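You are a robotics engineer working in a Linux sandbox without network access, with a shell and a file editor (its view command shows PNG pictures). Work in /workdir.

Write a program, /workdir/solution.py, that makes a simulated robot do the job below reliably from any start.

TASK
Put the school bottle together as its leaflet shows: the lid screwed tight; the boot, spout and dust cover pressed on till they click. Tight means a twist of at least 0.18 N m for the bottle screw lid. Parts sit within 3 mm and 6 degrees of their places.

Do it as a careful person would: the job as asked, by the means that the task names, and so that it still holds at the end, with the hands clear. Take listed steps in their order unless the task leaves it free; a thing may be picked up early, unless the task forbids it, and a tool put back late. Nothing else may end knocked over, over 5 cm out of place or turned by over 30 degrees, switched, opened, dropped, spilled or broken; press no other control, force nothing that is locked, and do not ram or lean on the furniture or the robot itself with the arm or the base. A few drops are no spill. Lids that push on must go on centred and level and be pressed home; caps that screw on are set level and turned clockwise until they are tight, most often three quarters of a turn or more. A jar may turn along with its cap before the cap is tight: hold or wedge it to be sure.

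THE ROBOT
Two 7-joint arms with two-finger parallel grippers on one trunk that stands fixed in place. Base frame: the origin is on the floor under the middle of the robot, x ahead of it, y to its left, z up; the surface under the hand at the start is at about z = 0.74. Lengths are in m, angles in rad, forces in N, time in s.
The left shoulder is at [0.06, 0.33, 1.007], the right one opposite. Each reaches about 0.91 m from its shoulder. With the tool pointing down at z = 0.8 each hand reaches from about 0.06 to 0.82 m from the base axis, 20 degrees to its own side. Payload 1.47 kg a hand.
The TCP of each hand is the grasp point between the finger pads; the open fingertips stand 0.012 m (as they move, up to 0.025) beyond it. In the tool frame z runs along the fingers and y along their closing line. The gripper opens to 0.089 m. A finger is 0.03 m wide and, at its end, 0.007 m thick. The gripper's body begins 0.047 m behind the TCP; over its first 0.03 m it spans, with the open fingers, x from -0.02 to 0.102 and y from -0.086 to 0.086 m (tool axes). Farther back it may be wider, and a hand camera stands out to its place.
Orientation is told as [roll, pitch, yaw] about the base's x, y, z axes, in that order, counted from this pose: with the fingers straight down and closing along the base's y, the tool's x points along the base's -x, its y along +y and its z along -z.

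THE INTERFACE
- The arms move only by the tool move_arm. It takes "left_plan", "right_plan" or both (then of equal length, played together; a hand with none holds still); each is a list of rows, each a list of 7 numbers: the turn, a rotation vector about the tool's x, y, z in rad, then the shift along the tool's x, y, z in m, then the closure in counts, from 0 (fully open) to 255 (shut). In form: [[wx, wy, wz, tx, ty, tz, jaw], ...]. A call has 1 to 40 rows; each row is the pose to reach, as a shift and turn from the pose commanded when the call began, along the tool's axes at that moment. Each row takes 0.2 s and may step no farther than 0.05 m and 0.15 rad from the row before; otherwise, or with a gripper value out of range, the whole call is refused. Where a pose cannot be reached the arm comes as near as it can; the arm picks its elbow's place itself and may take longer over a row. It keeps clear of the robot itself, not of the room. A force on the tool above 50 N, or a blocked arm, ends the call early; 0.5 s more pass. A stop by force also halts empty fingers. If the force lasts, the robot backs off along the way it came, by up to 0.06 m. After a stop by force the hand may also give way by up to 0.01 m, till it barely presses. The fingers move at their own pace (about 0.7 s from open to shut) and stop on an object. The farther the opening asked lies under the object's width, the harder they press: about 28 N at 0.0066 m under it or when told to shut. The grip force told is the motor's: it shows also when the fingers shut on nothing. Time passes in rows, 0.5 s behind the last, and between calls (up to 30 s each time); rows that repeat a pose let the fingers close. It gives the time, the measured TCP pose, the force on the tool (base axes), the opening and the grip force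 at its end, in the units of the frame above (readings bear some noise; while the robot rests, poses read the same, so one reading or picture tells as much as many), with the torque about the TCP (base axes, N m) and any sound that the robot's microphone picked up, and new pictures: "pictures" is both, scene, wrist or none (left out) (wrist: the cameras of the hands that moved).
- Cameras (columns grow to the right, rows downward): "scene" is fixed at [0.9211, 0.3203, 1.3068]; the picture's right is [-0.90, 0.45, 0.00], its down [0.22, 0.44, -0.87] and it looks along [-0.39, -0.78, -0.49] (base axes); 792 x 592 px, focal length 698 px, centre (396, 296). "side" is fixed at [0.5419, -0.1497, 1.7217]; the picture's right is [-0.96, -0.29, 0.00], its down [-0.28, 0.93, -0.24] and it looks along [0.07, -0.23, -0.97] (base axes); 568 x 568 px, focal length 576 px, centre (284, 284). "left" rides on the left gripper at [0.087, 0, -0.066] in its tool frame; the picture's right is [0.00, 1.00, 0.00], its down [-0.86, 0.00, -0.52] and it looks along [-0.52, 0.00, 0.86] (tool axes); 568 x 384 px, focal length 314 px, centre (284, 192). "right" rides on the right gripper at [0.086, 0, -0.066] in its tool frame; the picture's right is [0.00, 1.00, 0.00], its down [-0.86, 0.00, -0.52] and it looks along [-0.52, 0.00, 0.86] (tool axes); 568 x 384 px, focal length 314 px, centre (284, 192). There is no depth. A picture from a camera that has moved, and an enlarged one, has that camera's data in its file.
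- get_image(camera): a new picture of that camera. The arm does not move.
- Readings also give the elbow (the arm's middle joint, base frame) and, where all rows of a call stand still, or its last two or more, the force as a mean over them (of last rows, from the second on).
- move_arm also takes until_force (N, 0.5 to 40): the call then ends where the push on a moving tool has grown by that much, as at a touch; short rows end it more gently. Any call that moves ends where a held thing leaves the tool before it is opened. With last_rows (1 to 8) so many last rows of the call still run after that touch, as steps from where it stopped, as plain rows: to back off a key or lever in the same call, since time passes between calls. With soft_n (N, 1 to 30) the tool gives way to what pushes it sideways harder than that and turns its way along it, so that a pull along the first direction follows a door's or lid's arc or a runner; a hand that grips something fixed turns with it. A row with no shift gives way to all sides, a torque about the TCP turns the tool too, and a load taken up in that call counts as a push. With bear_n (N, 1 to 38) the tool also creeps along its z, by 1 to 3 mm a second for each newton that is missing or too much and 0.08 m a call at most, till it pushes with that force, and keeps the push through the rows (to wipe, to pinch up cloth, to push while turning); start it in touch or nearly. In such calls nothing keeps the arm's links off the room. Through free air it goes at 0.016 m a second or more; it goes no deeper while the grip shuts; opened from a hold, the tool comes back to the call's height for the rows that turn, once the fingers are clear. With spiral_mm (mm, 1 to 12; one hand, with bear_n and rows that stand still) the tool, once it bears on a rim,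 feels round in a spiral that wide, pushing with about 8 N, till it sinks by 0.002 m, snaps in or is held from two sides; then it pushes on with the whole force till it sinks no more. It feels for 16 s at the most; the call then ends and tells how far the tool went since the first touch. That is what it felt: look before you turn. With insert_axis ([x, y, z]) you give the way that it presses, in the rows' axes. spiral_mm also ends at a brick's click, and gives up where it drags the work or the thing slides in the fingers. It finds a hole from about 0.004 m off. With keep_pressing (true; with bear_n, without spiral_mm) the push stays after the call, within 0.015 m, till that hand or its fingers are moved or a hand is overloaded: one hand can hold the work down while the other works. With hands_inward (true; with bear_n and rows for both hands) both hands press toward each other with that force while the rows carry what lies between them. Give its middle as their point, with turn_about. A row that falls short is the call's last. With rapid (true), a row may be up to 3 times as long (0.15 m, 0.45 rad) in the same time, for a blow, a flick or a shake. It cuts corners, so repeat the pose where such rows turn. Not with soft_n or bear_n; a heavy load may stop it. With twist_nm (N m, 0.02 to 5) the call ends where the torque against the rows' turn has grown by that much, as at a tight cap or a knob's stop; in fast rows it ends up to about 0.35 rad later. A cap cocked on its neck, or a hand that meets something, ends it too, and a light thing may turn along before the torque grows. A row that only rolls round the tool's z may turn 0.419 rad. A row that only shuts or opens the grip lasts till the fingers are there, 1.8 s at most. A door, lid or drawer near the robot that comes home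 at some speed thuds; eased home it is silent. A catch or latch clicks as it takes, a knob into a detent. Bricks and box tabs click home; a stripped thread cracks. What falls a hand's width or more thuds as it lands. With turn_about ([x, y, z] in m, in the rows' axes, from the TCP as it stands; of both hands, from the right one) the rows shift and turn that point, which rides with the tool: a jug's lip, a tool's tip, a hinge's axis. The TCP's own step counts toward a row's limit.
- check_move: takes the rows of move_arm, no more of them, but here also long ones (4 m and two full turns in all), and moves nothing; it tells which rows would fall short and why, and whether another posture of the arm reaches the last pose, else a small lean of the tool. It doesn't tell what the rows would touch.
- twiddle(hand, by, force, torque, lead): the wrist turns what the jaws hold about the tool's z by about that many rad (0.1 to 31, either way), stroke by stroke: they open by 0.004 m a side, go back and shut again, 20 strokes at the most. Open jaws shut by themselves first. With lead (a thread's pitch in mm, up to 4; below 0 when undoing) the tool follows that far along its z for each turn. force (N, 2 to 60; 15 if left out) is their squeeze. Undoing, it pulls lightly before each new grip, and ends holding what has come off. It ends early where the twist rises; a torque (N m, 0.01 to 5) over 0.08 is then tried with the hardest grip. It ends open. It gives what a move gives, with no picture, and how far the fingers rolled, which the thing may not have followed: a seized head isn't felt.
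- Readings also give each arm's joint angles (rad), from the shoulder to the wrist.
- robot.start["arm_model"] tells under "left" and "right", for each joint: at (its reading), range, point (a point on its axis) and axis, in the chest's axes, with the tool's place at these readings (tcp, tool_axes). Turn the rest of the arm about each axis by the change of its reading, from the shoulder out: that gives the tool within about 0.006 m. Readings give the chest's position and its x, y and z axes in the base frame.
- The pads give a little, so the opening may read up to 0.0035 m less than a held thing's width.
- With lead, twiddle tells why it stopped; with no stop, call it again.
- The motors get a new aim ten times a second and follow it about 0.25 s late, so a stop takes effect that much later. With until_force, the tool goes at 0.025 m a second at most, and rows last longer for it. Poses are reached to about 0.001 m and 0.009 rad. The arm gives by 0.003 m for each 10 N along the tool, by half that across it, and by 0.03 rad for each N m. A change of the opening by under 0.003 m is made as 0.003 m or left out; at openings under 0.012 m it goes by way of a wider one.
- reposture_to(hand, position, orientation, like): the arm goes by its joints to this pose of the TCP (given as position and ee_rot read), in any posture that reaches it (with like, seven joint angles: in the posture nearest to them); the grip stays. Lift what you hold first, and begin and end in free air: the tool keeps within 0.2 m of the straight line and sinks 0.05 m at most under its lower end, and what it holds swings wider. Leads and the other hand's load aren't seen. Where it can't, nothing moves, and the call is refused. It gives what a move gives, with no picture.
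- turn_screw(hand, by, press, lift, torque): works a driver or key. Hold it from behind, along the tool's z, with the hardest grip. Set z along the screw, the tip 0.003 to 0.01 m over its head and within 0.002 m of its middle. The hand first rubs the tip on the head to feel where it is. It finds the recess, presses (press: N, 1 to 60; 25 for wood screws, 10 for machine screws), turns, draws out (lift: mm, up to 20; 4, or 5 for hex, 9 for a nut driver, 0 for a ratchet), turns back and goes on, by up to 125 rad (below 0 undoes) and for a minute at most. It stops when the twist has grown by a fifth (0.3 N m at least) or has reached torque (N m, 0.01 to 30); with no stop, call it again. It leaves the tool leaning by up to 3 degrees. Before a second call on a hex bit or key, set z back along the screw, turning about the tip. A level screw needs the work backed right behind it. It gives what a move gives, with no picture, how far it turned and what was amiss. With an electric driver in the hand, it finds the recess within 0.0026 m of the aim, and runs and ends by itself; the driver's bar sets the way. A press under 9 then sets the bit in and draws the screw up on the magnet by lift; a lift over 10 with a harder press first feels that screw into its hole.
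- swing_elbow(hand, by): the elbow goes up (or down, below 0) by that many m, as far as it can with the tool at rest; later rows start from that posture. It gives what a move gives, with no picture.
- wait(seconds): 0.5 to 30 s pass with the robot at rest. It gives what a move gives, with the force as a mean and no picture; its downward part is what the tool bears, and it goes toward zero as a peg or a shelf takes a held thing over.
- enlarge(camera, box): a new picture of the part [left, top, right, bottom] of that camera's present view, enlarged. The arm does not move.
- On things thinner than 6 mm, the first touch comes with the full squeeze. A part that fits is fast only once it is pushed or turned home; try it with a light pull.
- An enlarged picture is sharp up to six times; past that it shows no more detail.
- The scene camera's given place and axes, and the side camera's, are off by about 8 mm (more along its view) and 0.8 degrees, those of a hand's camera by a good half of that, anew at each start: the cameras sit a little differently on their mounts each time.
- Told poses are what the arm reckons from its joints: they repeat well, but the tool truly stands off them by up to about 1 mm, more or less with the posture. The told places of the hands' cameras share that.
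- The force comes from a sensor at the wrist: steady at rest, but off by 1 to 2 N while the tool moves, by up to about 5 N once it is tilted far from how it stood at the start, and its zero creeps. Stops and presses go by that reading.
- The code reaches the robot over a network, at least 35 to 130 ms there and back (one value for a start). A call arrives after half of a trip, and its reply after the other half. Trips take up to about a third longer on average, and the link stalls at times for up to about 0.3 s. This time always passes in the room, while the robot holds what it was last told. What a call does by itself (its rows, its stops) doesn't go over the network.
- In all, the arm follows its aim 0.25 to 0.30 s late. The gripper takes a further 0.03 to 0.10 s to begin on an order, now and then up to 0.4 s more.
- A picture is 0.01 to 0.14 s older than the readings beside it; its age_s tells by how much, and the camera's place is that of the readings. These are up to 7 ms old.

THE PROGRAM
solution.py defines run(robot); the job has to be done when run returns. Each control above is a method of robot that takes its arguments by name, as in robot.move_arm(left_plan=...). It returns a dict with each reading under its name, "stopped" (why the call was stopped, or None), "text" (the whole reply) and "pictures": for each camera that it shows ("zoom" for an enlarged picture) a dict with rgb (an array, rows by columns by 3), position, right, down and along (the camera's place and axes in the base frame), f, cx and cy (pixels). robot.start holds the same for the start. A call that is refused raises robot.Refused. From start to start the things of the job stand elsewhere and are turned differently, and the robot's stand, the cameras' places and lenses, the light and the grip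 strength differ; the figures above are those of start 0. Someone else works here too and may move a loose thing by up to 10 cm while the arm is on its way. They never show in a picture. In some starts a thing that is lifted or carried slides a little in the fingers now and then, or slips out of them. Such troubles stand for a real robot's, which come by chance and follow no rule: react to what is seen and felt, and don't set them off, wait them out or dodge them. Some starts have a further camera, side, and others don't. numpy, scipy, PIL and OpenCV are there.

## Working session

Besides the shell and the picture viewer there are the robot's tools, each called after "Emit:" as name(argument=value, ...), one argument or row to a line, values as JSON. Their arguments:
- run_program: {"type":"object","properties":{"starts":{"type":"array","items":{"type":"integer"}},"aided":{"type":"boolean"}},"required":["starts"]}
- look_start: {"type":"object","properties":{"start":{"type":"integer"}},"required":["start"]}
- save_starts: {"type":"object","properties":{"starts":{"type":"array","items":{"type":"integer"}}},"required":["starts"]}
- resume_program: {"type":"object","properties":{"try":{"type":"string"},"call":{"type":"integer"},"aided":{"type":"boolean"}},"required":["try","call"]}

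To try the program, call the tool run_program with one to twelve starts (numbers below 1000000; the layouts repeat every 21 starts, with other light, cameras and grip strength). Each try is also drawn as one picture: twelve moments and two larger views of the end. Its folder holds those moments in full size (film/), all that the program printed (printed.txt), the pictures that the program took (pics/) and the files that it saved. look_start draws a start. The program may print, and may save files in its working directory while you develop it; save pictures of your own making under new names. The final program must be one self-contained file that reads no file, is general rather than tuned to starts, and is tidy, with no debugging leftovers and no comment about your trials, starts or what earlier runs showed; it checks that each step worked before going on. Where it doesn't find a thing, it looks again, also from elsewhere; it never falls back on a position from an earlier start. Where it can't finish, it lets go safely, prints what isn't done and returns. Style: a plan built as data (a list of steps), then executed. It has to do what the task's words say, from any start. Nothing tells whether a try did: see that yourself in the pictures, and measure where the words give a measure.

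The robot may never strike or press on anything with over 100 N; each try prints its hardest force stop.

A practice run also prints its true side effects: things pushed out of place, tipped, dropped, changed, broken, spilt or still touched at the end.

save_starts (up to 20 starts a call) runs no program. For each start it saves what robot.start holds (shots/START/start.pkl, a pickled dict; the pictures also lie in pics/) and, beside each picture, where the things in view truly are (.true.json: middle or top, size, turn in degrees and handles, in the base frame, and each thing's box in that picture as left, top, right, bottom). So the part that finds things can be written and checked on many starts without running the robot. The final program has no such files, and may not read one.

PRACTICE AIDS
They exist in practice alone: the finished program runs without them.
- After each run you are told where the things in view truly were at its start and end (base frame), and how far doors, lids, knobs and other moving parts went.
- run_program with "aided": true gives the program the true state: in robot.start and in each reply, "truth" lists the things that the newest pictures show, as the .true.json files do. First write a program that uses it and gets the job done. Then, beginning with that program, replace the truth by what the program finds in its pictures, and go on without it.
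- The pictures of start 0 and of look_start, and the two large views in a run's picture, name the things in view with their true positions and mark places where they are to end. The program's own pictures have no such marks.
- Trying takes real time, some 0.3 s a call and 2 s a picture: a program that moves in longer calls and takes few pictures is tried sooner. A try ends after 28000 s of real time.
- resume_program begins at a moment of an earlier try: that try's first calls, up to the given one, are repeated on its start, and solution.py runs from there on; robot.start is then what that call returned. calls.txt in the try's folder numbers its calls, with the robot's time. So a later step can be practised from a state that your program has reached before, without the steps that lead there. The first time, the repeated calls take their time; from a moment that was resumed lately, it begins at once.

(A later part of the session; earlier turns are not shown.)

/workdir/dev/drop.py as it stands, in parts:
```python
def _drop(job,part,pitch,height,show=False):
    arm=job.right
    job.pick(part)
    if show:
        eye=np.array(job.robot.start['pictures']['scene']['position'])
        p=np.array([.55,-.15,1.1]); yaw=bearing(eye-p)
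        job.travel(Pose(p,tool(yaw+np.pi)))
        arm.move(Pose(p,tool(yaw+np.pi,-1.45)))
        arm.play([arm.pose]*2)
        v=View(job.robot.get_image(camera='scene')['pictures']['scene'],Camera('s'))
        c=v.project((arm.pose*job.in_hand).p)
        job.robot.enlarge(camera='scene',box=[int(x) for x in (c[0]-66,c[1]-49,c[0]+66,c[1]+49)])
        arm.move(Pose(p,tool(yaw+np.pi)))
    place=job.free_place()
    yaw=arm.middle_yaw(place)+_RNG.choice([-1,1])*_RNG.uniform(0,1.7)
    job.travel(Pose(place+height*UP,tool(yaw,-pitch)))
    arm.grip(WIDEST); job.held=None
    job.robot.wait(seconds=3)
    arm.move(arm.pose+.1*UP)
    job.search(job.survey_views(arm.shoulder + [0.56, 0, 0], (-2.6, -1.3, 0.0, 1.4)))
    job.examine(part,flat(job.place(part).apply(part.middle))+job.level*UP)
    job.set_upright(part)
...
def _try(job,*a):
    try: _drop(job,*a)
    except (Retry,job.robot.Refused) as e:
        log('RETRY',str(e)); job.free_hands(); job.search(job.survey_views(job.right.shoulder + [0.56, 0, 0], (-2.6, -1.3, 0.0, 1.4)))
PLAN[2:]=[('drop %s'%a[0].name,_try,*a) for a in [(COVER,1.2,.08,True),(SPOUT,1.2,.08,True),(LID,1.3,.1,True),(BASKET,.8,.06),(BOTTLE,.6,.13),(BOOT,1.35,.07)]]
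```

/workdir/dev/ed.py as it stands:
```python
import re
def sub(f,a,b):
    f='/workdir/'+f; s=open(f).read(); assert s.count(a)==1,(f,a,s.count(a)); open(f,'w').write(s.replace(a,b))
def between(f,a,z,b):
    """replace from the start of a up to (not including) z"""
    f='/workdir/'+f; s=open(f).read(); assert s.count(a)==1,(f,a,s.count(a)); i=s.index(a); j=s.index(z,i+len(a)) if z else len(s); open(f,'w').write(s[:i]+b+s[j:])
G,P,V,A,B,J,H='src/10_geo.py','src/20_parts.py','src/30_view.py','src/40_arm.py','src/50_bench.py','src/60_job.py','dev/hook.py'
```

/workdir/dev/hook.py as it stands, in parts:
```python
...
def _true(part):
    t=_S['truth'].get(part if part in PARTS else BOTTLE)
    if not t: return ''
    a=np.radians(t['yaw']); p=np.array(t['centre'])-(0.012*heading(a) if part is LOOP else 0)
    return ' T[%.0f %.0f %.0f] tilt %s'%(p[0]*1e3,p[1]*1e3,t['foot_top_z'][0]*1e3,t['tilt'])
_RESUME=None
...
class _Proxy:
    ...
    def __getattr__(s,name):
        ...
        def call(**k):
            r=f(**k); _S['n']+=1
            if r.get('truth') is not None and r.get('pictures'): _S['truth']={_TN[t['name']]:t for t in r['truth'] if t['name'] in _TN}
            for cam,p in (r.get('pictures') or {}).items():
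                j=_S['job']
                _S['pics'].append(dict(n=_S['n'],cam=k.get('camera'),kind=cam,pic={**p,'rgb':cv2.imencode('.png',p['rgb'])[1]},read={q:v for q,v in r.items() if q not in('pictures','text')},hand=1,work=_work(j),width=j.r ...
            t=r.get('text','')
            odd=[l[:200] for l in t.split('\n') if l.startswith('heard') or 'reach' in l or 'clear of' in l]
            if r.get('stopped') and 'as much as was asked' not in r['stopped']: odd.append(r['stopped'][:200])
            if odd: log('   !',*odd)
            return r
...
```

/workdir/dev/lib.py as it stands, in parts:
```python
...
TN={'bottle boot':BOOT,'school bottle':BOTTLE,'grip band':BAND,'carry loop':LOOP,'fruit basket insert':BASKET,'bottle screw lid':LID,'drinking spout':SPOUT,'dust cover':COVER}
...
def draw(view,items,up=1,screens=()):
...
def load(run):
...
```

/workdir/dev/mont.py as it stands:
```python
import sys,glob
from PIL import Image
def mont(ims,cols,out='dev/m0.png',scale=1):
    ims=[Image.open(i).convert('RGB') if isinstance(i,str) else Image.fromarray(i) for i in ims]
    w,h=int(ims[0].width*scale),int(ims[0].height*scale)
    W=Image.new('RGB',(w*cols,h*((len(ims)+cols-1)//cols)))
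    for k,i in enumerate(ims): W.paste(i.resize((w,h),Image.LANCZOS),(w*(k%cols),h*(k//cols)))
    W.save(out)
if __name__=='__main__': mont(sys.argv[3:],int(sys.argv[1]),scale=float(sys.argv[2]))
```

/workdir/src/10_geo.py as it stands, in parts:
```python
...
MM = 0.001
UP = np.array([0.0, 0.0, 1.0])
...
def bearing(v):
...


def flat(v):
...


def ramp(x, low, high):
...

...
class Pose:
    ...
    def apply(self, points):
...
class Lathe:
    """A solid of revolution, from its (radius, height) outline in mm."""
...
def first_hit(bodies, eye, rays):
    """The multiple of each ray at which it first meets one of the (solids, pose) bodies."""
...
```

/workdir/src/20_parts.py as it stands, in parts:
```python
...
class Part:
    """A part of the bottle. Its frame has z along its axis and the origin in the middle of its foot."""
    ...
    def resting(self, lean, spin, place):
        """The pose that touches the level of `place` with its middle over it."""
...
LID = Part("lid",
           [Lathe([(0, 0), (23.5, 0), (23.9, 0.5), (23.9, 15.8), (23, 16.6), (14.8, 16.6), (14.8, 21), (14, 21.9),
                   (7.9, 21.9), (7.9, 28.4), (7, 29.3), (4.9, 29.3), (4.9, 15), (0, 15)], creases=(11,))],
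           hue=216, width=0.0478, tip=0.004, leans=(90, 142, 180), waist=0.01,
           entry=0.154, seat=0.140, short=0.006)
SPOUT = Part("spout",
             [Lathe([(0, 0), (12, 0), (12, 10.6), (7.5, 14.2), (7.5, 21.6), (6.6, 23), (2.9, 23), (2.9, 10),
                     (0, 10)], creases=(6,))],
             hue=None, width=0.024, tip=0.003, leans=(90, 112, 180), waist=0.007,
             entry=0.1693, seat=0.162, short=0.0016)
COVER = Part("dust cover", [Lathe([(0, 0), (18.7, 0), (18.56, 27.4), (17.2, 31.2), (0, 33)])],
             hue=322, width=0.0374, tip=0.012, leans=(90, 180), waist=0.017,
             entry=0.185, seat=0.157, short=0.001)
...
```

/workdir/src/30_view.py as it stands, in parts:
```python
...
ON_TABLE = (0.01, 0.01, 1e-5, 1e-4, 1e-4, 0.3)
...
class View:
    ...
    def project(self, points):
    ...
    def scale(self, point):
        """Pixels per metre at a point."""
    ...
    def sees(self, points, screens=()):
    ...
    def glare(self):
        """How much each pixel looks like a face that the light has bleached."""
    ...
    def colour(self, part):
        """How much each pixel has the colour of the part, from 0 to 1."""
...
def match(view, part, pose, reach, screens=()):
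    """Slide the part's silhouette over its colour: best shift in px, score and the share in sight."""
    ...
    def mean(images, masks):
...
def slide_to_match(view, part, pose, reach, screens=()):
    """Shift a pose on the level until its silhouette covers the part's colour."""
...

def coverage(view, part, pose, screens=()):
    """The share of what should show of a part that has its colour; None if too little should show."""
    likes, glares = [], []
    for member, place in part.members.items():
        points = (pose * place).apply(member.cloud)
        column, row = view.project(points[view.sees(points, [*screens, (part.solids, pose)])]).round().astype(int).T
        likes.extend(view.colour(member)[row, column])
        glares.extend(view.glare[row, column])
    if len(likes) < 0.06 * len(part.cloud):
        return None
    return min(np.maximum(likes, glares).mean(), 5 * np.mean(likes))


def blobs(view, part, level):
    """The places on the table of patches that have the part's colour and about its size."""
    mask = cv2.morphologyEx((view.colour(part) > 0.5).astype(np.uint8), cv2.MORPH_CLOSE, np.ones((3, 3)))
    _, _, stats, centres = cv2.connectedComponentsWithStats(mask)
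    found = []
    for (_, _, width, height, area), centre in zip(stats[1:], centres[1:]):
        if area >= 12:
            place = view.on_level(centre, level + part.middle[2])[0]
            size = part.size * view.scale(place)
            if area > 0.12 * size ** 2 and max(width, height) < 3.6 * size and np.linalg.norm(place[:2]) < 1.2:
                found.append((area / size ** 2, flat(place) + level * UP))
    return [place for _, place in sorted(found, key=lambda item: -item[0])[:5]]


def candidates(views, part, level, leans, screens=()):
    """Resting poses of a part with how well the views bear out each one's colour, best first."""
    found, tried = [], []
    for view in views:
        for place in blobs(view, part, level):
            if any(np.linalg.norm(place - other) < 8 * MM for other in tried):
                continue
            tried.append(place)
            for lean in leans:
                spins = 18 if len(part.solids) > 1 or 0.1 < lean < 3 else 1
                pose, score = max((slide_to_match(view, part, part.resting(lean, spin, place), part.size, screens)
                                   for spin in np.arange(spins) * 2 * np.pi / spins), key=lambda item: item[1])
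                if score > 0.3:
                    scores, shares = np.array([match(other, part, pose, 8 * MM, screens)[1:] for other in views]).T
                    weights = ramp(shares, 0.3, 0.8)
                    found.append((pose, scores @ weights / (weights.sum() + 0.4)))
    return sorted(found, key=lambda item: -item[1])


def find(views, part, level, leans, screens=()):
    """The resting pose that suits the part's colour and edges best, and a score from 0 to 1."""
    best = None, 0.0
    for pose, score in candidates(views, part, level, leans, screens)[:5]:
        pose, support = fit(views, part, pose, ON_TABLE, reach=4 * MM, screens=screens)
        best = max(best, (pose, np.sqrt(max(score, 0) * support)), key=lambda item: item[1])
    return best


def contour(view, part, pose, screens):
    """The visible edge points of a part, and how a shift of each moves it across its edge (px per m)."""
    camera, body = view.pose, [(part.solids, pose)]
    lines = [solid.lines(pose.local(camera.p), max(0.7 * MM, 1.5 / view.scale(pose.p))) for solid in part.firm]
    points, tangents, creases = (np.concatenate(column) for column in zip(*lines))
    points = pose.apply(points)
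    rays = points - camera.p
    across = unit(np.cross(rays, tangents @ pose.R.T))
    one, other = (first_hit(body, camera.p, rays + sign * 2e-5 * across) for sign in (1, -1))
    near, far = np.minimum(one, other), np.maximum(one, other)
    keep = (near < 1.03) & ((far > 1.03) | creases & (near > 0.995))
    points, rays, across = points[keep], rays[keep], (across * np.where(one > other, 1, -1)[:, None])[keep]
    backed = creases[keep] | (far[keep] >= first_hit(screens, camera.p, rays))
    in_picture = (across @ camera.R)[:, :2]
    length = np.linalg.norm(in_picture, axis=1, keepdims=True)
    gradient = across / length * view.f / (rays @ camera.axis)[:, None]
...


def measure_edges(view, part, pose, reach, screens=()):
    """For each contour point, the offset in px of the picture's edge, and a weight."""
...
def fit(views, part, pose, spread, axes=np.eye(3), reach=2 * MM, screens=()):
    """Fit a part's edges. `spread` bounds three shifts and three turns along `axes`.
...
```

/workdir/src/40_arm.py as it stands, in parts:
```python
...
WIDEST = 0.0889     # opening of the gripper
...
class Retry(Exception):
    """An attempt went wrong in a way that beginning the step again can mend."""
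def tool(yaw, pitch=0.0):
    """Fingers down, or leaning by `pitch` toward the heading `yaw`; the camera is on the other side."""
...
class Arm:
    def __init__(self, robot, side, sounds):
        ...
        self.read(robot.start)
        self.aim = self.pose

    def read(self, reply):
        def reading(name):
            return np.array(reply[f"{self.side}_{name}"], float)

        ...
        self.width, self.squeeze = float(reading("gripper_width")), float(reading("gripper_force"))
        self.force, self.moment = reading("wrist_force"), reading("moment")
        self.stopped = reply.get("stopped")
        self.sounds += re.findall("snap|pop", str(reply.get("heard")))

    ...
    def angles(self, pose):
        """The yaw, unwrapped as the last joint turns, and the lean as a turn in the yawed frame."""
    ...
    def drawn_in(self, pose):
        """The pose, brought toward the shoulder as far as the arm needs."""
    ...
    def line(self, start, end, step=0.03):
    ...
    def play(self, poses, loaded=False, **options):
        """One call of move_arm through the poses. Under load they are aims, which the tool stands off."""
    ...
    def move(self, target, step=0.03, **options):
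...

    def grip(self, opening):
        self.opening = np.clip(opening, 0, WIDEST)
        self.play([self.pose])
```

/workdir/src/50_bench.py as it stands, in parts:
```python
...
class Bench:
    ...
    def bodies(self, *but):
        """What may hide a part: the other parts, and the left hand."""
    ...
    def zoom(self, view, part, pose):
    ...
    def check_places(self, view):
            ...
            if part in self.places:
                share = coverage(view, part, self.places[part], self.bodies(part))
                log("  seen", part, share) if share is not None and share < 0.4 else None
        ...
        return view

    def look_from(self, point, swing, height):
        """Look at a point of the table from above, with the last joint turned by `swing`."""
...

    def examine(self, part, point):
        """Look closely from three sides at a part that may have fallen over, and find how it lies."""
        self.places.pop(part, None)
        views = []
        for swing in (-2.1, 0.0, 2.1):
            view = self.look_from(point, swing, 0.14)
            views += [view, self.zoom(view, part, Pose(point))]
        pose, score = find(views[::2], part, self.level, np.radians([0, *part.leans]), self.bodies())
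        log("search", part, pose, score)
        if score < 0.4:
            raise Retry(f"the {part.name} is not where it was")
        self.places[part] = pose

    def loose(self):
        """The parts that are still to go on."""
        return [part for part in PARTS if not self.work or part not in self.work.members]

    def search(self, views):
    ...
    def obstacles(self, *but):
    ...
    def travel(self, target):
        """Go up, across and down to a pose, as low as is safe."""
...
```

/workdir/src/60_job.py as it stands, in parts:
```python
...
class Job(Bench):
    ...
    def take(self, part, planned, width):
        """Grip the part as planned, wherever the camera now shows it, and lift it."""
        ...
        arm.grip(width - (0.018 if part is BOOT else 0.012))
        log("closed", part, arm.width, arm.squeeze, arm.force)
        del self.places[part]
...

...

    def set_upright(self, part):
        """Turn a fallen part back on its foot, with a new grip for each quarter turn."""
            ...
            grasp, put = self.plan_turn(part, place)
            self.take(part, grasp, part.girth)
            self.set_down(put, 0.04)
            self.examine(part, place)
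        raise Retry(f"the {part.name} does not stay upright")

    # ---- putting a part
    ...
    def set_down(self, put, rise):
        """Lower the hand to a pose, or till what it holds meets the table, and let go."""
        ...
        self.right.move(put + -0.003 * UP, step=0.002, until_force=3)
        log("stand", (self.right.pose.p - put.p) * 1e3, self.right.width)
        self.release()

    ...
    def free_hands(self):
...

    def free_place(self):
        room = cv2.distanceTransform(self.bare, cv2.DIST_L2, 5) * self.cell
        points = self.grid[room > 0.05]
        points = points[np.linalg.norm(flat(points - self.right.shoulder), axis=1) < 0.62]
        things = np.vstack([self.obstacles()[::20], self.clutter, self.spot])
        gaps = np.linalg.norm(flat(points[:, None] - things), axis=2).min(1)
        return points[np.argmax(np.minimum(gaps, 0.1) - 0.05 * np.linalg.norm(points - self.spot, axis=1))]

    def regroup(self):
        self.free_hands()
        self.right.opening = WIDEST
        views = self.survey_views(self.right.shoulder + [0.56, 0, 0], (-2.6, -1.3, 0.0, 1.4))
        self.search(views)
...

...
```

```bash
cd /workdir; sed -n '/drop dust/,$p' runs/029_start3/log.txt | cut -c1-330 | grep -vE "search (boot|bottle|grip|carry|fruit|lid)"; cat > dev/t1.py <<'E'
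from lib import *
V=load('029_start3')
print([(k,v.e['cam'],v.e['kind']) for k,v in enumerate(V) if v and v.e['cam']=='scene'])
mont([v.rgb for v in V[1:] if v.e['cam']=='scene'],2)
E
python dev/t1.py
```

```text
 20/4   == drop dust cover
 20/4   grasp dust cover -1.20 [0.00 0.00 0.00] 0.0000
 24/6   locate dust cover [508.4 -314.2 739.4] 0.98 0.70 T[508 -314 740] tilt 0
 29/8   locate dust cover [508.6 -314.2 739.4] 0.98 0.65 T[508 -314 740] tilt 0
 31/8   closed dust cover 0.0348 23.90 [0.20 -0.70 0.70]
 59/14  search dust cover [514.7 -274.9 772.1] lean 180.0 0.81 T[516 -274 740] tilt 180
 59/14  search spout [697.3 -245.9 739.4] 0.76 T[697 -247 740] tilt 0
 75/20  search dust cover [515.9 -274.2 772.1] lean 180.0 0.66 T[516 -274 740] tilt 180
 75/20  turn dust cover 180.00 80.21 [3.1 -0.0 -0.6 0.0] -0.12 [2.67 -0.00 1.14 0.00] -0.79 [0.0 -0.0 20.1]
 81/22  locate dust cover [515.5 -274.3 772.1] lean 180.0 0.96 0.73 T[516 -274 740] tilt 180
 86/24  locate dust cover [513.8 -274.7 772.1] lean 180.0 0.95 0.49 T[516 -274 740] tilt 180
 89/24  closed dust cover 0.0344 24.00 [0.10 0.00 0.40]
 94/24  stand [0.66 0.36 -3.00] 0.0340
111/30  search dust cover [645.8 -153.5 758.1] lean 90.0 0.47 T[653 -141 732] tilt 90
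111/30  turn dust cover 90.00 5.73 [4.3 0.0 -0.3 0.0] 0.86 [1.68 -0.00 1.17 0.00] -1.59 [0.0 0.0 12.1]
115/31    seen spout 0.0000
115/31  RETRY the spout is not where it was
130/35  search dust cover [656.8 -126.7 758.1] lean 90.0 0.53 T[653 -141 732] tilt 90
130/35  search spout [697.5 -245.7 739.4] 0.75 T[697 -247 740] tilt 0
130/35  == drop spout
130/35  grasp spout 2.20 [0.00 0.00 0.00] 0.0100
135/37  locate spout [697.7 -248.0 739.4] 0.64 0.87 T[697 -247 740] tilt 0
140/39  locate spout [698.7 -248.5 739.4] 0.59 0.59 T[697 -247 740] tilt 0
144/39  closed spout 0.0232 28.10 [0.60 0.00 0.50]
160/41     ! right hand out of reach, approached as far as the arm can: row 6 (row 6: joint 5, 6 at its end (1 is at the shoulder); short by 0.004 m and 0.122 rad)
160/41  RETRY the right arm fell short
165/42     ! right hand out of reach, approached as far as the arm can: row 2 (row 2: joint 5, 6 at its end (1 is at the shoulder); short by 0.003 m and 0.035 rad)
165/42  RETRY the right arm fell short
cpu 76
[(9, 'scene', 'scene'), (10, 'scene', 'zoom'), (40, 'scene', 'scene'), (41, 'scene', 'zoom')]
```

View /workdir/dev/m0.png

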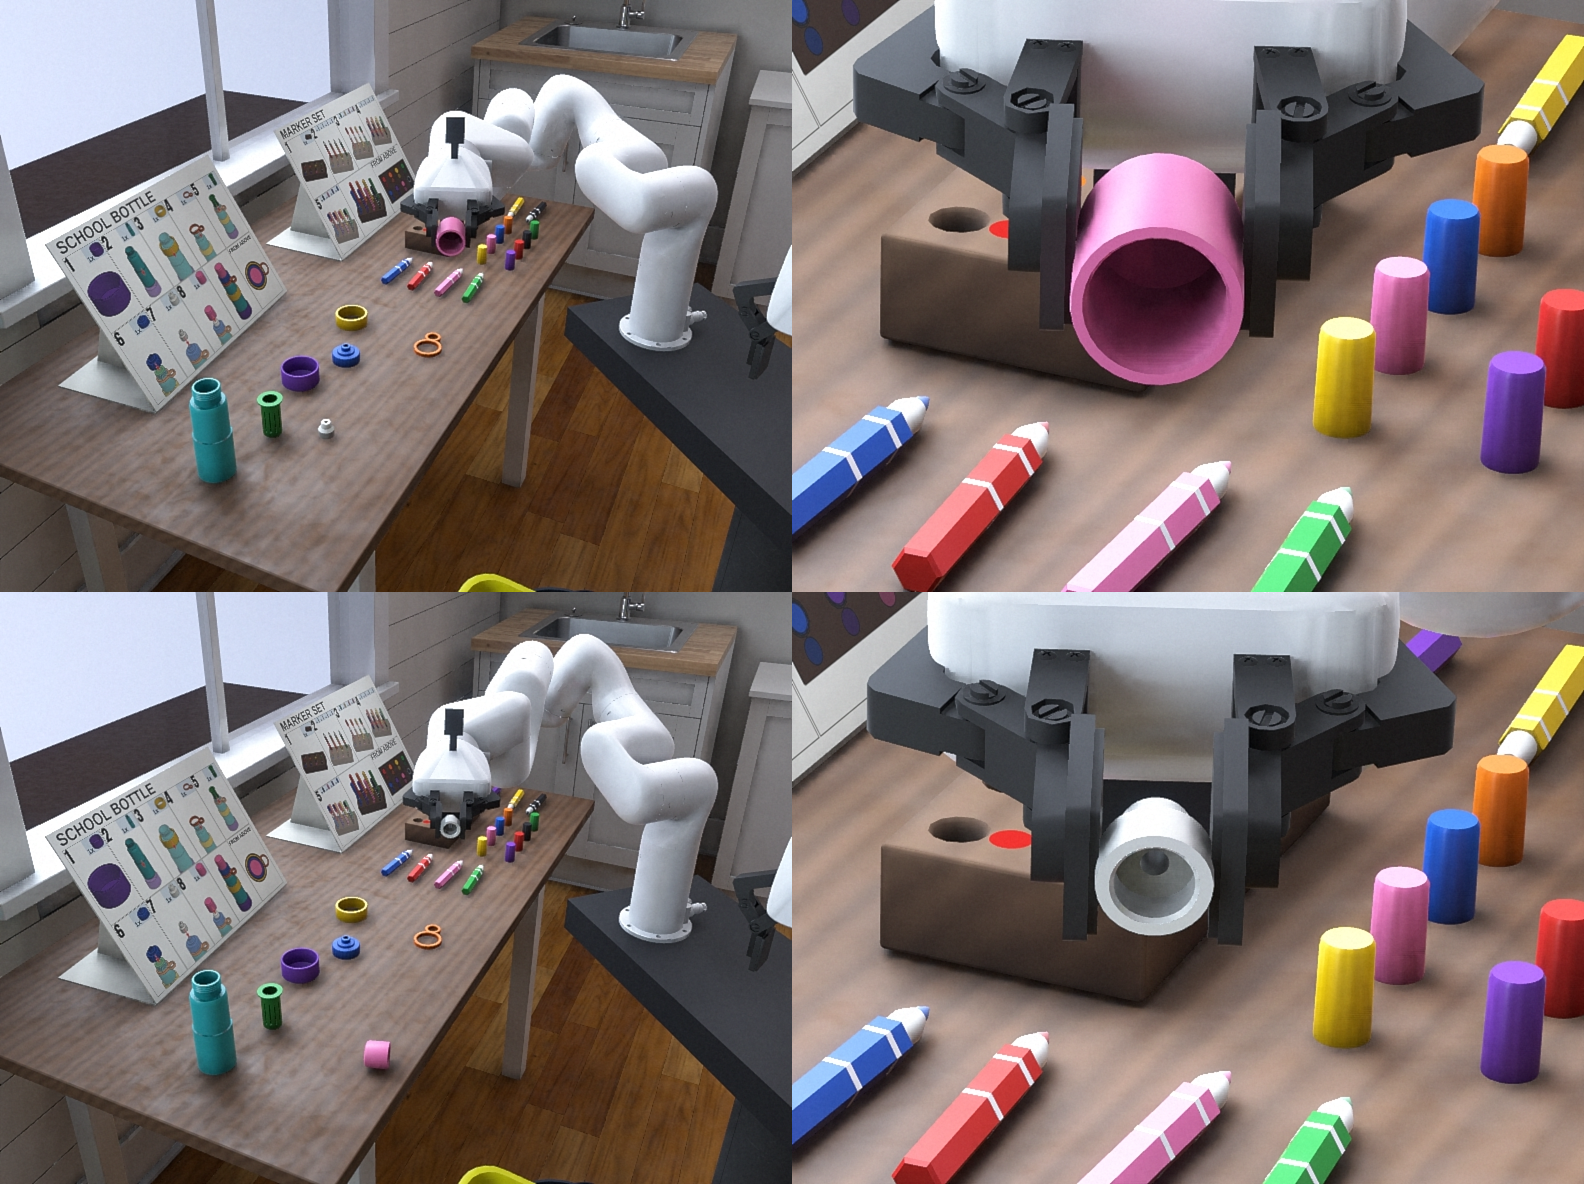

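```bash
cd /workdir; cat dev/kin.py | head -60; cat > dev/t1.py <<'E'
from lib import *
V=load('029_start3')
for k,v in enumerate(V):
    if v and 'right_joint angles' in v.e['read']: print(k,v.e['read']['right_joint angles'])
s=pickle.load(open(glob.glob('shots/3/start.pkl')[0],'rb')) if glob.glob('shots/3/start.pkl') else pickle.load(open(glob.glob('shots/*/start.pkl')[0],'rb'))
print(s['arm_model']['right']['range'], s['right_joint angles'])
P=V[31].places[COVER]
mont([draw(V[k],[(COVER,P)]) for k in (25,27,29,26,28,30)]+[draw(V[31],list(V[31].places.items())),V[16].rgb,V[24].rgb],3)
E
python dev/t1.py
```

```text
import numpy as np, pickle
from scipy.spatial.transform import Rotation as Rot
from scipy.optimize import least_squares
st=pickle.load(open('shots/0/start.pkl','rb'))
def fk(side,q):
    m=st['arm_model'][side]
    R=np.eye(3);t=np.zeros(3);pts=[]
    for i in range(7):
        a=np.array(m['axis'][i]);p=np.array(m['point'][i])
        pts.append(R@p+t+[0,0,1.0068])
        r=Rot.from_rotvec(a*(q[i]-m['at'][i])).as_matrix()
        t=R@(p-r@p)+t;R=R@r
    return R@np.array(m['tcp'])+t+[0,0,1.0068],R@np.array(m['tool_axes']).T,pts
def tool(yaw,tilt):
    return Rot.from_euler('z',yaw).as_matrix()@Rot.from_euler('y',-tilt).as_matrix()@np.diag([-1,1,-1.])
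def ik(side,p,R,q0=None):
    m=st['arm_model'][side];rg=np.array(m['range'])
    q0=np.array(m['at']) if q0 is None else q0
    def f(q):
        a,b,_=fk(side,q)
        return np.r_[a-p,0.2*Rot.from_matrix(b@R.T).as_rotvec(),1e-4*(q-q0)]
    r=least_squares(f,q0,bounds=(rg[:,0],rg[:,1]))
    return r.x,np.linalg.norm(r.fun[:6])
if __name__=='__main__':
    np.set_printoptions(precision=2,suppress=True)
    for s in range(0,20,3):
        x=pickle.load(open(f'shots/{s}/start.pkl','rb'))
        print(s,x['right_joint angles'],x['left_joint angles'],x['chest position'],x['pictures']['right']['f'],x['pictures']['right']['position']-np.array(x['right_position']))
    for p in ([.45,-.4,.76],[.6,-.3,.76],[.6,-.3,1.0],[.65,-.55,.76],[.75,-.3,.76]):
        for yaw in (-1.57,0,1.57):
            q,e=ik('right',np.array(p),tool(yaw,0));print(p,yaw,q,round(e,4))
    for p in ([.6,-.25,.8],[.55,-.3,.8],[.62,-.33,.8]):
        for tl in (1.2,):
            q,e=ik('left',np.array(p),tool(-.82,tl));print('L',p,q,round(e,4))
            q,e=ik('left',np.array(p),tool(-.82,tl)@np.diag([-1,-1,1.]),np.array([.8,.5,0,1.5,0,0,0]));print('Lflip',p,q,round(e,4))
[[-3.05433, 3.05433], [-2.02458, 2.05949], [-3.05433, 3.05433], [-0.05236, 3.15905], [-3.05433, 3.05433], [-1.65806, 3.10669], [-3.05433, 3.05433]] [-1.244, -0.435, 0.627, 2.107, 0.253, 1.4, 2.435]
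```

View /workdir/dev/m0.png

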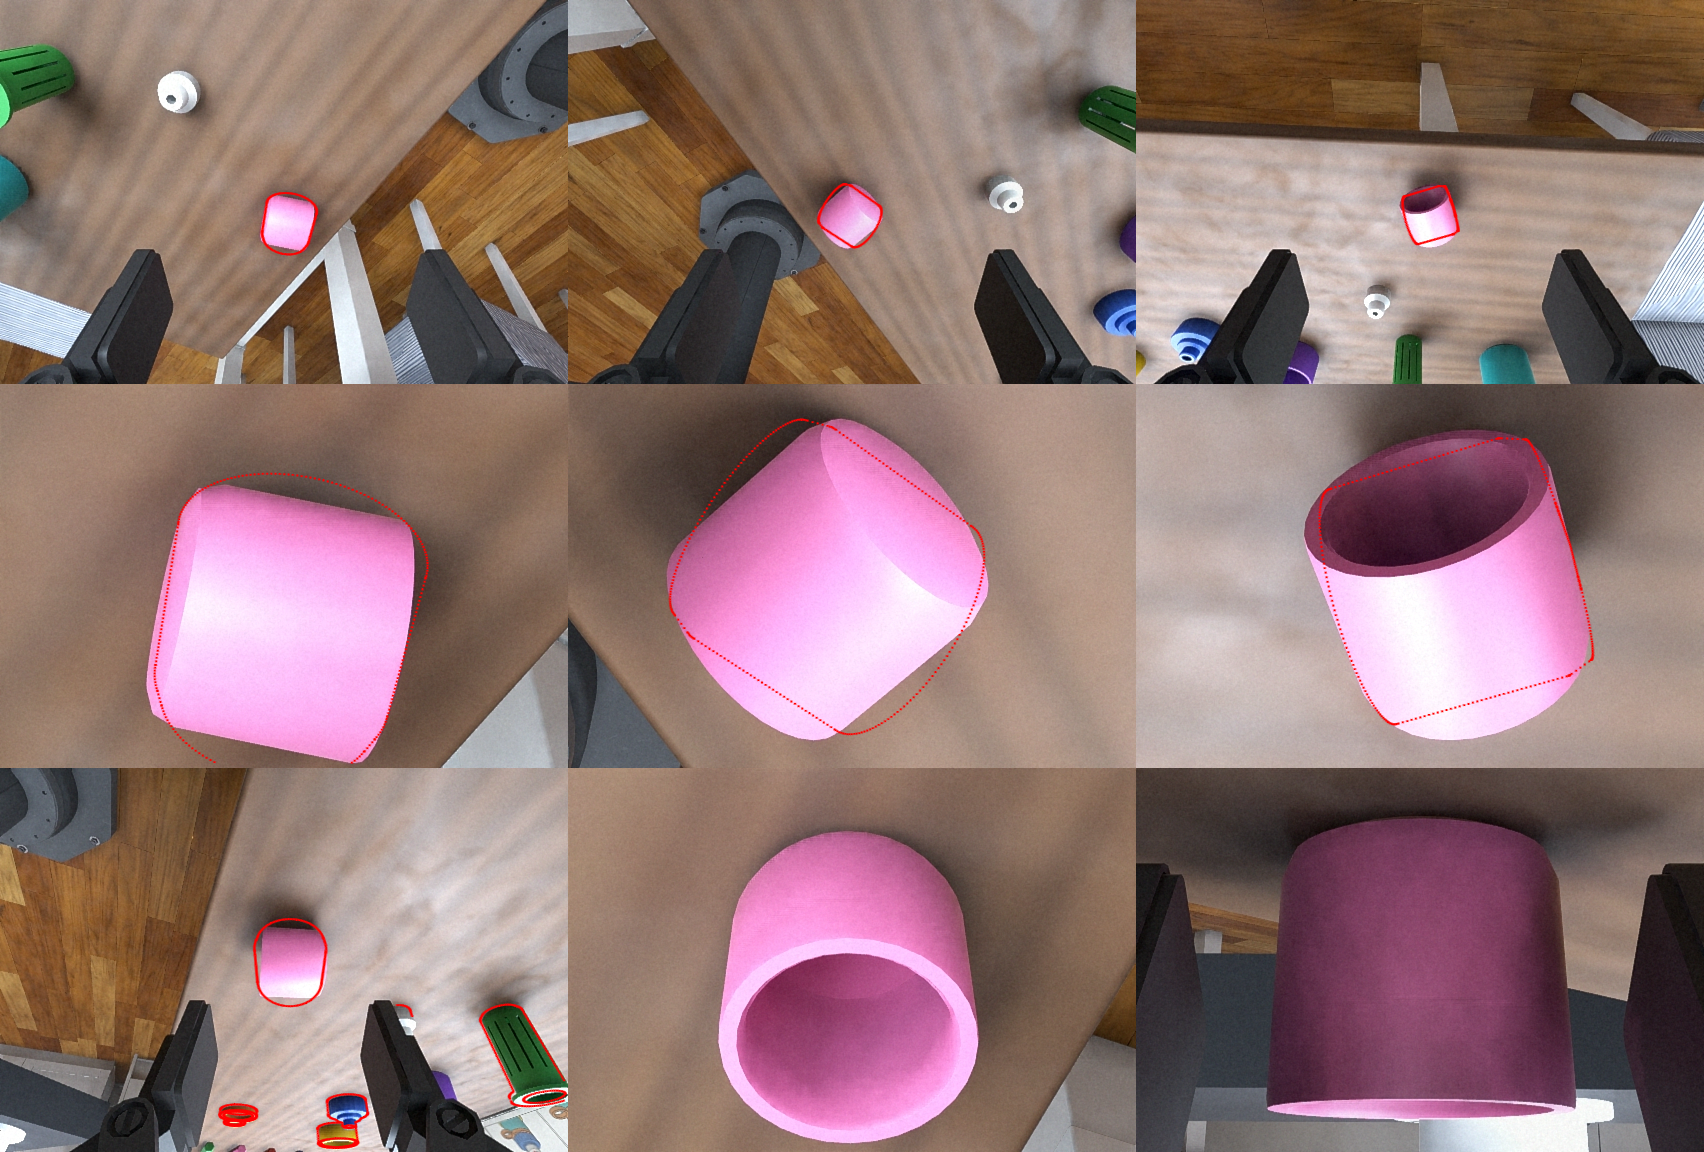

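```bash
cd /workdir/dev; cat > e1.py <<'E'
from ed import *
between(P,'''             [Lathe([(0, 0), (12, 0)''','''             hue=None''','''             [Lathe([(8.9, 0), (12, 0), (12, 10.6), (7.5, 14.2), (7.5, 21.6), (6.6, 23), (2.9, 23), (2.9, 8.5),
                     (8.9, 8.5), (8.9, 0)], creases=(0, 6))],
''')
sub(P,'''COVER = Part("dust cover", [Lathe([(0, 0), (18.7, 0), (18.56, 27.4), (17.2, 31.2), (0, 33)])],''','''COVER = Part("dust cover",
             [Lathe([(0, 30), (15.9, 30), (15.9, 0), (18.7, 0), (18.56, 27.4), (17.2, 31.2), (0, 33)], creases=(2,))],''')
between(P,'''           [Lathe([(0, 0), (23.5, 0)''','''           hue=216''','''           [Lathe([(20.4, 0), (23.5, 0), (23.9, 0.5), (23.9, 15.8), (23, 16.6), (14.8, 16.6), (14.8, 21), (14, 21.9),
                   (7.9, 21.9), (7.9, 28.4), (7, 29.3), (4.9, 29.3), (4.9, 14), (20.4, 14), (20.4, 0)], creases=(0, 11))],
''')
between(V,'def coverage(view, part, pose, screens=()):','def blobs','''def coverage(view, part, pose, screens=(), least=0.15):
    """The share of what should show of a part that has its colour; None if less than `least` of it is in sight."""
    eye, facing, likes, glares = view.pose.p, 0, [], []
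    for member, place in part.members.items():
        points = (pose * place).apply(member.cloud)
        points = points[first_hit([(part.solids, pose)], eye, points - eye) > 0.99]
        column, row = view.project(points[view.sees(points, screens)]).round().astype(int).T
        facing += len(points)
        likes.extend(view.colour(member)[row, column])
        glares.extend(view.glare[row, column])
    if len(likes) <= least * facing:
        return None
    return min(np.maximum(likes, glares).mean(), 5 * np.mean(likes))


''')
between(V,'def candidates(views','def find(','''def candidates(views, part, level, leans, screens=()):
    """Resting poses of a part with how well the views bear out each one's colour, best first."""
    found, tried = [], []
    for view in views:
        for place in blobs(view, part, level):
            if any(np.linalg.norm(place - other) < 8 * MM for other in tried):
                continue
            tried.append(place)
            for lean in leans:
                spins = 16 if len(part.solids) > 1 or 0.1 < lean < 3 else 1
                slid = [slide_to_match(view, part, part.resting(lean, spin, place), part.size, screens)
                        for spin in np.arange(spins) * 2 * np.pi / spins]
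                least = max(0.3, max(score for _, score in slid) - 0.1)
                for pose in (pose for pose, score in slid if score > least):
                    scores, shares = np.array([match(other, part, pose, 8 * MM, screens)[1:] for other in views]).T
                    weights = ramp(shares, 0.3, 0.8)
                    found.append((pose, scores @ weights / (weights.sum() + 0.4)))
    return sorted(found, key=lambda item: -item[1])


''')
sub(B,'share = coverage(view, part, self.places[part], self.bodies(part))','share = coverage(view, part, self.places[part], self.bodies(part), least=0.7)')
between(B,'    def examine(self','\n    def loose','''    def examine(self, part, point):
        """Look closely from three sides at a part that may have fallen over, and find how it lies."""
        self.places.pop(part, None)
        leans, screens, views, closes = np.radians([0, *part.leans]), self.bodies(), [], []
        for swing in np.array([2.1, 0.0, -2.1]) * (1 if self.right.swing(self.right.pose) > 0 else -1):
            views.append(self.look_from(point, swing, 0.14))
            found = [pose for pose, _ in candidates(views[-1:], part, self.level, leans, screens)
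                     if np.linalg.norm(flat(pose.p - point)) < 0.15]
            if found:
                point = found[0].apply(part.middle)
                closes.append(self.zoom(views[-1], part, found[0]))
        pose, support = tell_lie(views, closes, part, flat(point) + self.level * UP, screens)
        log("search", part, pose, np.degrees(bearing(pose.axis)), support)
        if support < 0.35:
            raise Retry(f"the {part.name} is not where it was")
        self.places[part] = pose
''')
sub(V,'''def contour(view, part, pose, screens):''','''def tell_lie(views, closes, part, place, screens):
    """Try every way that a part can rest near a place: the pose whose edges the close views support best."""
    fits = []
    for lean in np.radians([0, *part.leans]):
        for spin in np.radians(np.arange(0, 360, 30)) if len(part.solids) > 1 or 0.1 < lean < 3 else [0]:
            pose = part.resting(lean, spin, place)
            pose = Pose(np.median([slide_to_match(view, part, pose, 0.015, screens)[0].p for view in views], axis=0), pose.R)
            fits.append(fit(views, part, pose, ON_TABLE, reach=4 * MM, screens=screens))
    fits = [fit(closes, part, pose, ON_TABLE, reach=1.2 * MM, screens=screens)
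            for pose, _ in sorted(fits, key=lambda item: -item[1])[:8]]
    log("  lies", *["%d/%d:%.2f" % (np.degrees(q.lean), np.degrees(bearing(q.axis)), s) for q, s in fits])
    return max(fits, key=lambda item: item[1])


def contour(view, part, pose, screens):''')
sub(A,'''        self.aim = self.pose

    def read''','''        self.aim = self.pose
        self.home = {name: robot.start[f"{side}_{reading}"] for name, reading in
                     (("position", "position"), ("orientation", "ee_rot"), ("like", "joint angles"))}

    def read''')
sub(A,'''        self.force, self.moment = reading("wrist_force"), reading("moment")
''','''        self.force, self.moment, self.joints = reading("wrist_force"), reading("moment"), reading("joint angles")
''')
sub(A,'''    def grip(self, opening):''','''    def untwist(self, height):
        """If the wrist has turned over, rise to a height and go back to the first posture."""
        if abs(self.joints[4]) > 2.2 or self.joints[5] < -1.3:
            for _ in range(3):
                self.play(self.line(self.pose, self.pose + max(0, height - self.pose.p[2]) * UP))
            self.read(self.robot.reposture_to(hand=self.side, **self.home))
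            log("untwisted", self.joints)
            self.aim = self.pose

    def grip(self, opening):''')
sub(J,'''        self.free_hands()
        self.right.opening = WIDEST
''','''        self.free_hands()
        self.right.untwist(self.level + 0.32)
''')
sub(J,'''            self.take(part, grasp, part.girth)
            self.set_down(put, 0.04)
''','''            self.take(part, grasp, part.girth)
            self.straighten()
            self.set_down(put, 0.04)
            self.straighten()
''')
sub(J,'''    def set_upright(self, part):''','''    def straighten(self):
        """Rise and point the fingers down again the way they leant, so that the wrist does not turn over."""
        arm = self.right
        self.travel(arm.drawn_in(Pose(flat(arm.pose.p) + (self.level + 0.12) * UP, tool(arm.angles(arm.pose)[0]))))
        log("  joints", arm.joints)

    def set_upright(self, part):''')
sub(J,'log("closed", part, arm.width, arm.squeeze, arm.force)','log("closed", part, arm.width, arm.squeeze, arm.force, arm.joints)')
sub(J,'* 1e3, self.right.width)','* 1e3, self.right.width, self.right.joints)')
between(J,'    def free_place(self):','    def regroup','''    def free_place(self):
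        """Bare table in easy reach, away from the edge and from all things."""
        room = cv2.distanceTransform(self.bare, cv2.DIST_L2, 5) * self.cell
        points, room = self.grid[room > 0.04], room[room > 0.04]
        things = np.vstack([self.obstacles()[::20], self.clutter, self.spot])
        gaps = np.linalg.norm(flat(points[:, None] - things), axis=2).min(1)
        reach = np.linalg.norm(flat(points - self.right.shoulder), axis=1)
        return points[np.argmax(np.minimum(gaps, 0.09) + np.minimum(room, 0.12) - 3 * np.maximum(0, reach - 0.58))]

''')
sub(H,"""' T[%.0f %.0f %.0f] tilt %s'%(p[0]*1e3,p[1]*1e3,t['foot_top_z'][0]*1e3,t['tilt'])""","""' T[%.0f %.0f %.0f] tilt %s'%(p[0]*1e3,p[1]*1e3,t['foot_top_z'][0]*1e3,t['tilt'])""")
sub(H,"""if odd: log('   !',*odd)""","""if odd: log('   !',*odd,np.array(r.get('right_joint angles',[0])))""")
sub('dev/drop.py',"log('RETRY',str(e)); job.free_hands(); job.search","log('RETRY',str(e)); job.free_hands(); job.right.untwist(1.06); job.search")
sub('dev/drop.py',"[(COVER,1.2,.08,True),(SPOUT,1.2,.08,True),(LID,1.3,.1,True),","[(COVER,1.1,.06),(SPOUT,1.2,.08),(LID,1.3,.1,True),")
sub('dev/drop.py',"_RNG.uniform(0,1.7)","_RNG.uniform(1.2,1.9)")
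sub('dev/drop.py',"    arm.move(arm.pose+.1*UP)\n","    job.straighten()\n")
sub('dev/drop.py',"        arm.move(Pose(p,tool(yaw+np.pi)))\n","        arm.move(Pose(p,tool(yaw+np.pi))); log('joints',arm.joints); arm.untwist(1.06)\n")
E
python e1.py; cd ..; cat > dev/t1.py <<'E'
from lib import *
def log(*a): print(*a)
V=load('029_start3')
t=time.time()
print(tell_lie([V[k] for k in (25,27,29)],[V[k] for k in (26,28,30)],COVER,np.array([.651,-.143,.7394]),[])[1],time.time()-t)
print(tell_lie([V[k] for k in (15,17,19)],[V[k] for k in (16,18,20)],COVER,np.array([.515,-.275,.7394]),[])[1],time.time()-t)
E
sed -i 's/^from lib import \*/from lib import *\nimport lib; lib.log=print/' dev/t1.py; python dev/t1.py
```

```text
  lies 89/-25:0.55 89/-25:0.55 89/-25:0.55 89/157:0.35 89/157:0.35 89/157:0.35 90/-110:0.24 90/-110:0.24
0.55407345 3.724947929382324
  lies 179/144:0.38 0/-133:0.36 90/-105:0.24 90/-129:0.24 90/75:0.25 89/-62:0.25 89/57:0.26 90/179:0.24
0.3831284 7.131604909896851
```

```bash
cd /workdir; cat > dev/t1.py <<'E'
from lib import *
import lib; lib.log=print
V=load('029_start3')
ims=[]
for ks,lean,spin,c in (((26,28,30),90,-25,[.651,-.143,.7394]),((16,18,24),180,0,[.515,-.275,.7394])):
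    p=COVER.resting(np.radians(lean),np.radians(spin),np.array(c))
    for k in ks:
        q,_=fit([V[k]],COVER,p,ON_TABLE,reach=4*MM); q,s=fit([V[k]],COVER,q,ON_TABLE,reach=1.2*MM); print(k,q.apply(COVER.middle)*1e3,s)
        ims.append(draw(V[k],[(COVER,q)]))
mont(ims,3)
E
python dev/t1.py
```

```text
26 [ 653.25 -140.32  758.1 ] 0.6116578
28 [ 652.7  -140.98  758.1 ] 0.6807692
30 [ 652.42 -141.    758.1 ] 0.7540602
16 [ 516.75 -274.01  755.72] 0.5704196
18 [ 515.34 -274.29  755.72] 0.5664244
24 [ 513.68 -274.69  755.72] 0.3796735
```

View /workdir/dev/m0.png

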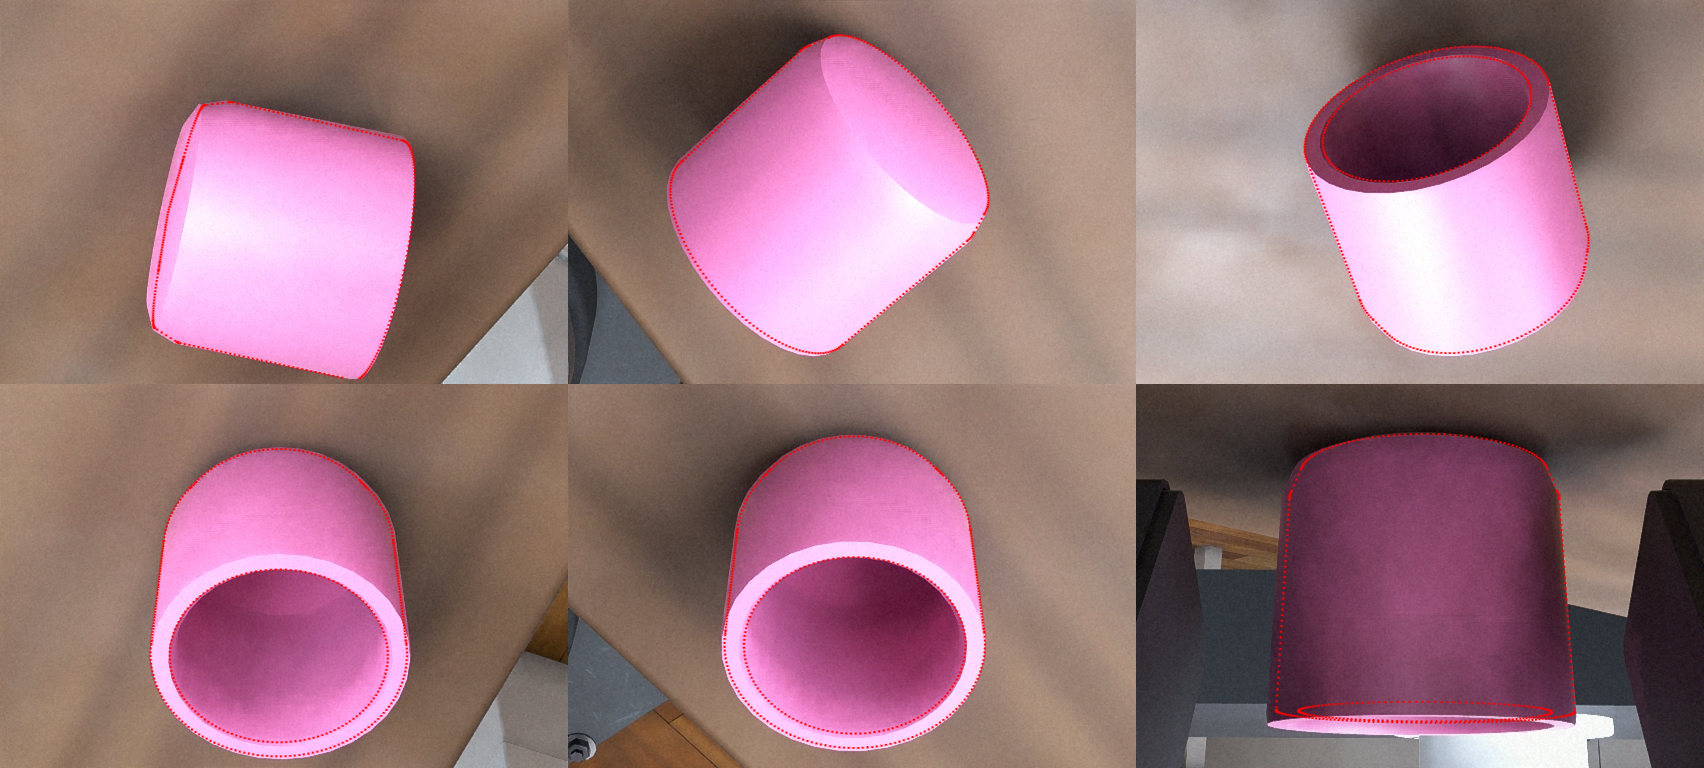

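```bash
cd /workdir; cat > dev/t1.py <<'E'
from lib import *
from scipy.optimize import minimize
V=load('029_start3'); 
print([ (t['name'],t['size']) for t in V[2].e['read']['truth'] if t['name'] in TN])
for v in V[1:]: v.camera.mount=np.array([-1.9,2.1,-3.3,1.3,-3.9,-2.0])*1e-3
items=[(V[k],np.radians(l),np.radians(s),np.array(c)) for ks,l,s,c in (((26,28,30),90,-25,[.6527,-.141,.7396]),((16,18,22,24),180,0,[.5155,-.274,.7396]),((6,8),0,0,[.5084,-.3142,.7396])) for k in ks]
def mk(x): return Part('c',[Lathe([(0,30),(x[0],30),(x[0],0),(x[1],0),(x[2],x[3]),(x[4],x[5]),(0,x[6])],creases=(2,))],322)
x=np.array([16.1,18.8,18.7,28,17.2,33,33.8])
for it in range(4):
    P=mk(x); poses=[]; sup=[]
    for v,l,s,c in items:
        q,_=fit([v],P,P.resting(l,s,c),ON_TABLE,reach=3*MM); q,u=fit([v],P,q,ON_TABLE,reach=MM); poses.append(q); sup.append(u)
    print(x,np.array(sup))
    def cost(x):
        P=mk(x); t=0
        for (v,l,s,c),q in zip(items,poses):
            q=q+(c[2]-q.apply(P.cloud)[:,2].min())*UP
            pts,g,o,w=measure_edges(v,P,q,.8*MM)
            sc=v.scale(q.p); d=np.linalg.lstsq(g[:,:2]*w[:,None],o*w,rcond=None)[0]; r=(o-g[:,:2]@d)/sc/MM
            t+=(w*np.log1p((r/.15)**2)).sum()/w.sum()
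        return t
    x=minimize(cost,x,method='Nelder-Mead',options=dict(maxfev=250,initial_simplex=np.vstack([x,x+np.diag([.3,.2,.2,1.5,.4,.5,.5])]))).x
print(x)
mont([draw(v,[(P,q)]) for (v,*_),q in zip(items,poses)],3,scale=.8)
E
time python dev/t1.py
```

```text
[('bottle boot', [0.062, 0.062, 0.03]), ('grip band', [0.059, 0.059, 0.022]), ('carry loop', [0.073, 0.049, 0.008]), ('fruit basket insert', [0.037, 0.037, 0.062]), ('school bottle', [0.054, 0.054, 0.147]), ('bottle screw lid', [0.048, 0.048, 0.03]), ('drinking spout', [0.024, 0.024, 0.024]), ('dust cover', [0.038, 0.037, 0.033])]
[16.1 18.8 18.7 28.  17.2 33.  33.8] [0.85 0.7  0.76 0.83 0.84 0.83 0.64 0.72 0.69]
[16.08 18.77 18.63 27.66 18.33 33.1  33.38] [0.78 0.53 0.72 0.77 0.8  0.78 0.56 0.66 0.63]
[16.12 18.81 18.65 27.46 18.48 32.98 33.2 ] [0.8  0.53 0.71 0.76 0.8  0.78 0.5  0.64 0.62]
[16.13 18.8  18.64 27.46 18.86 32.95 33.18] [0.77 0.51 0.7  0.43 0.76 0.77 0.53 0.61 0.61]
[16.14 18.82 18.65 27.39 18.82 32.94 33.28]
real	0m49.999s
user	0m48.336s
sys	0m0.201s
```

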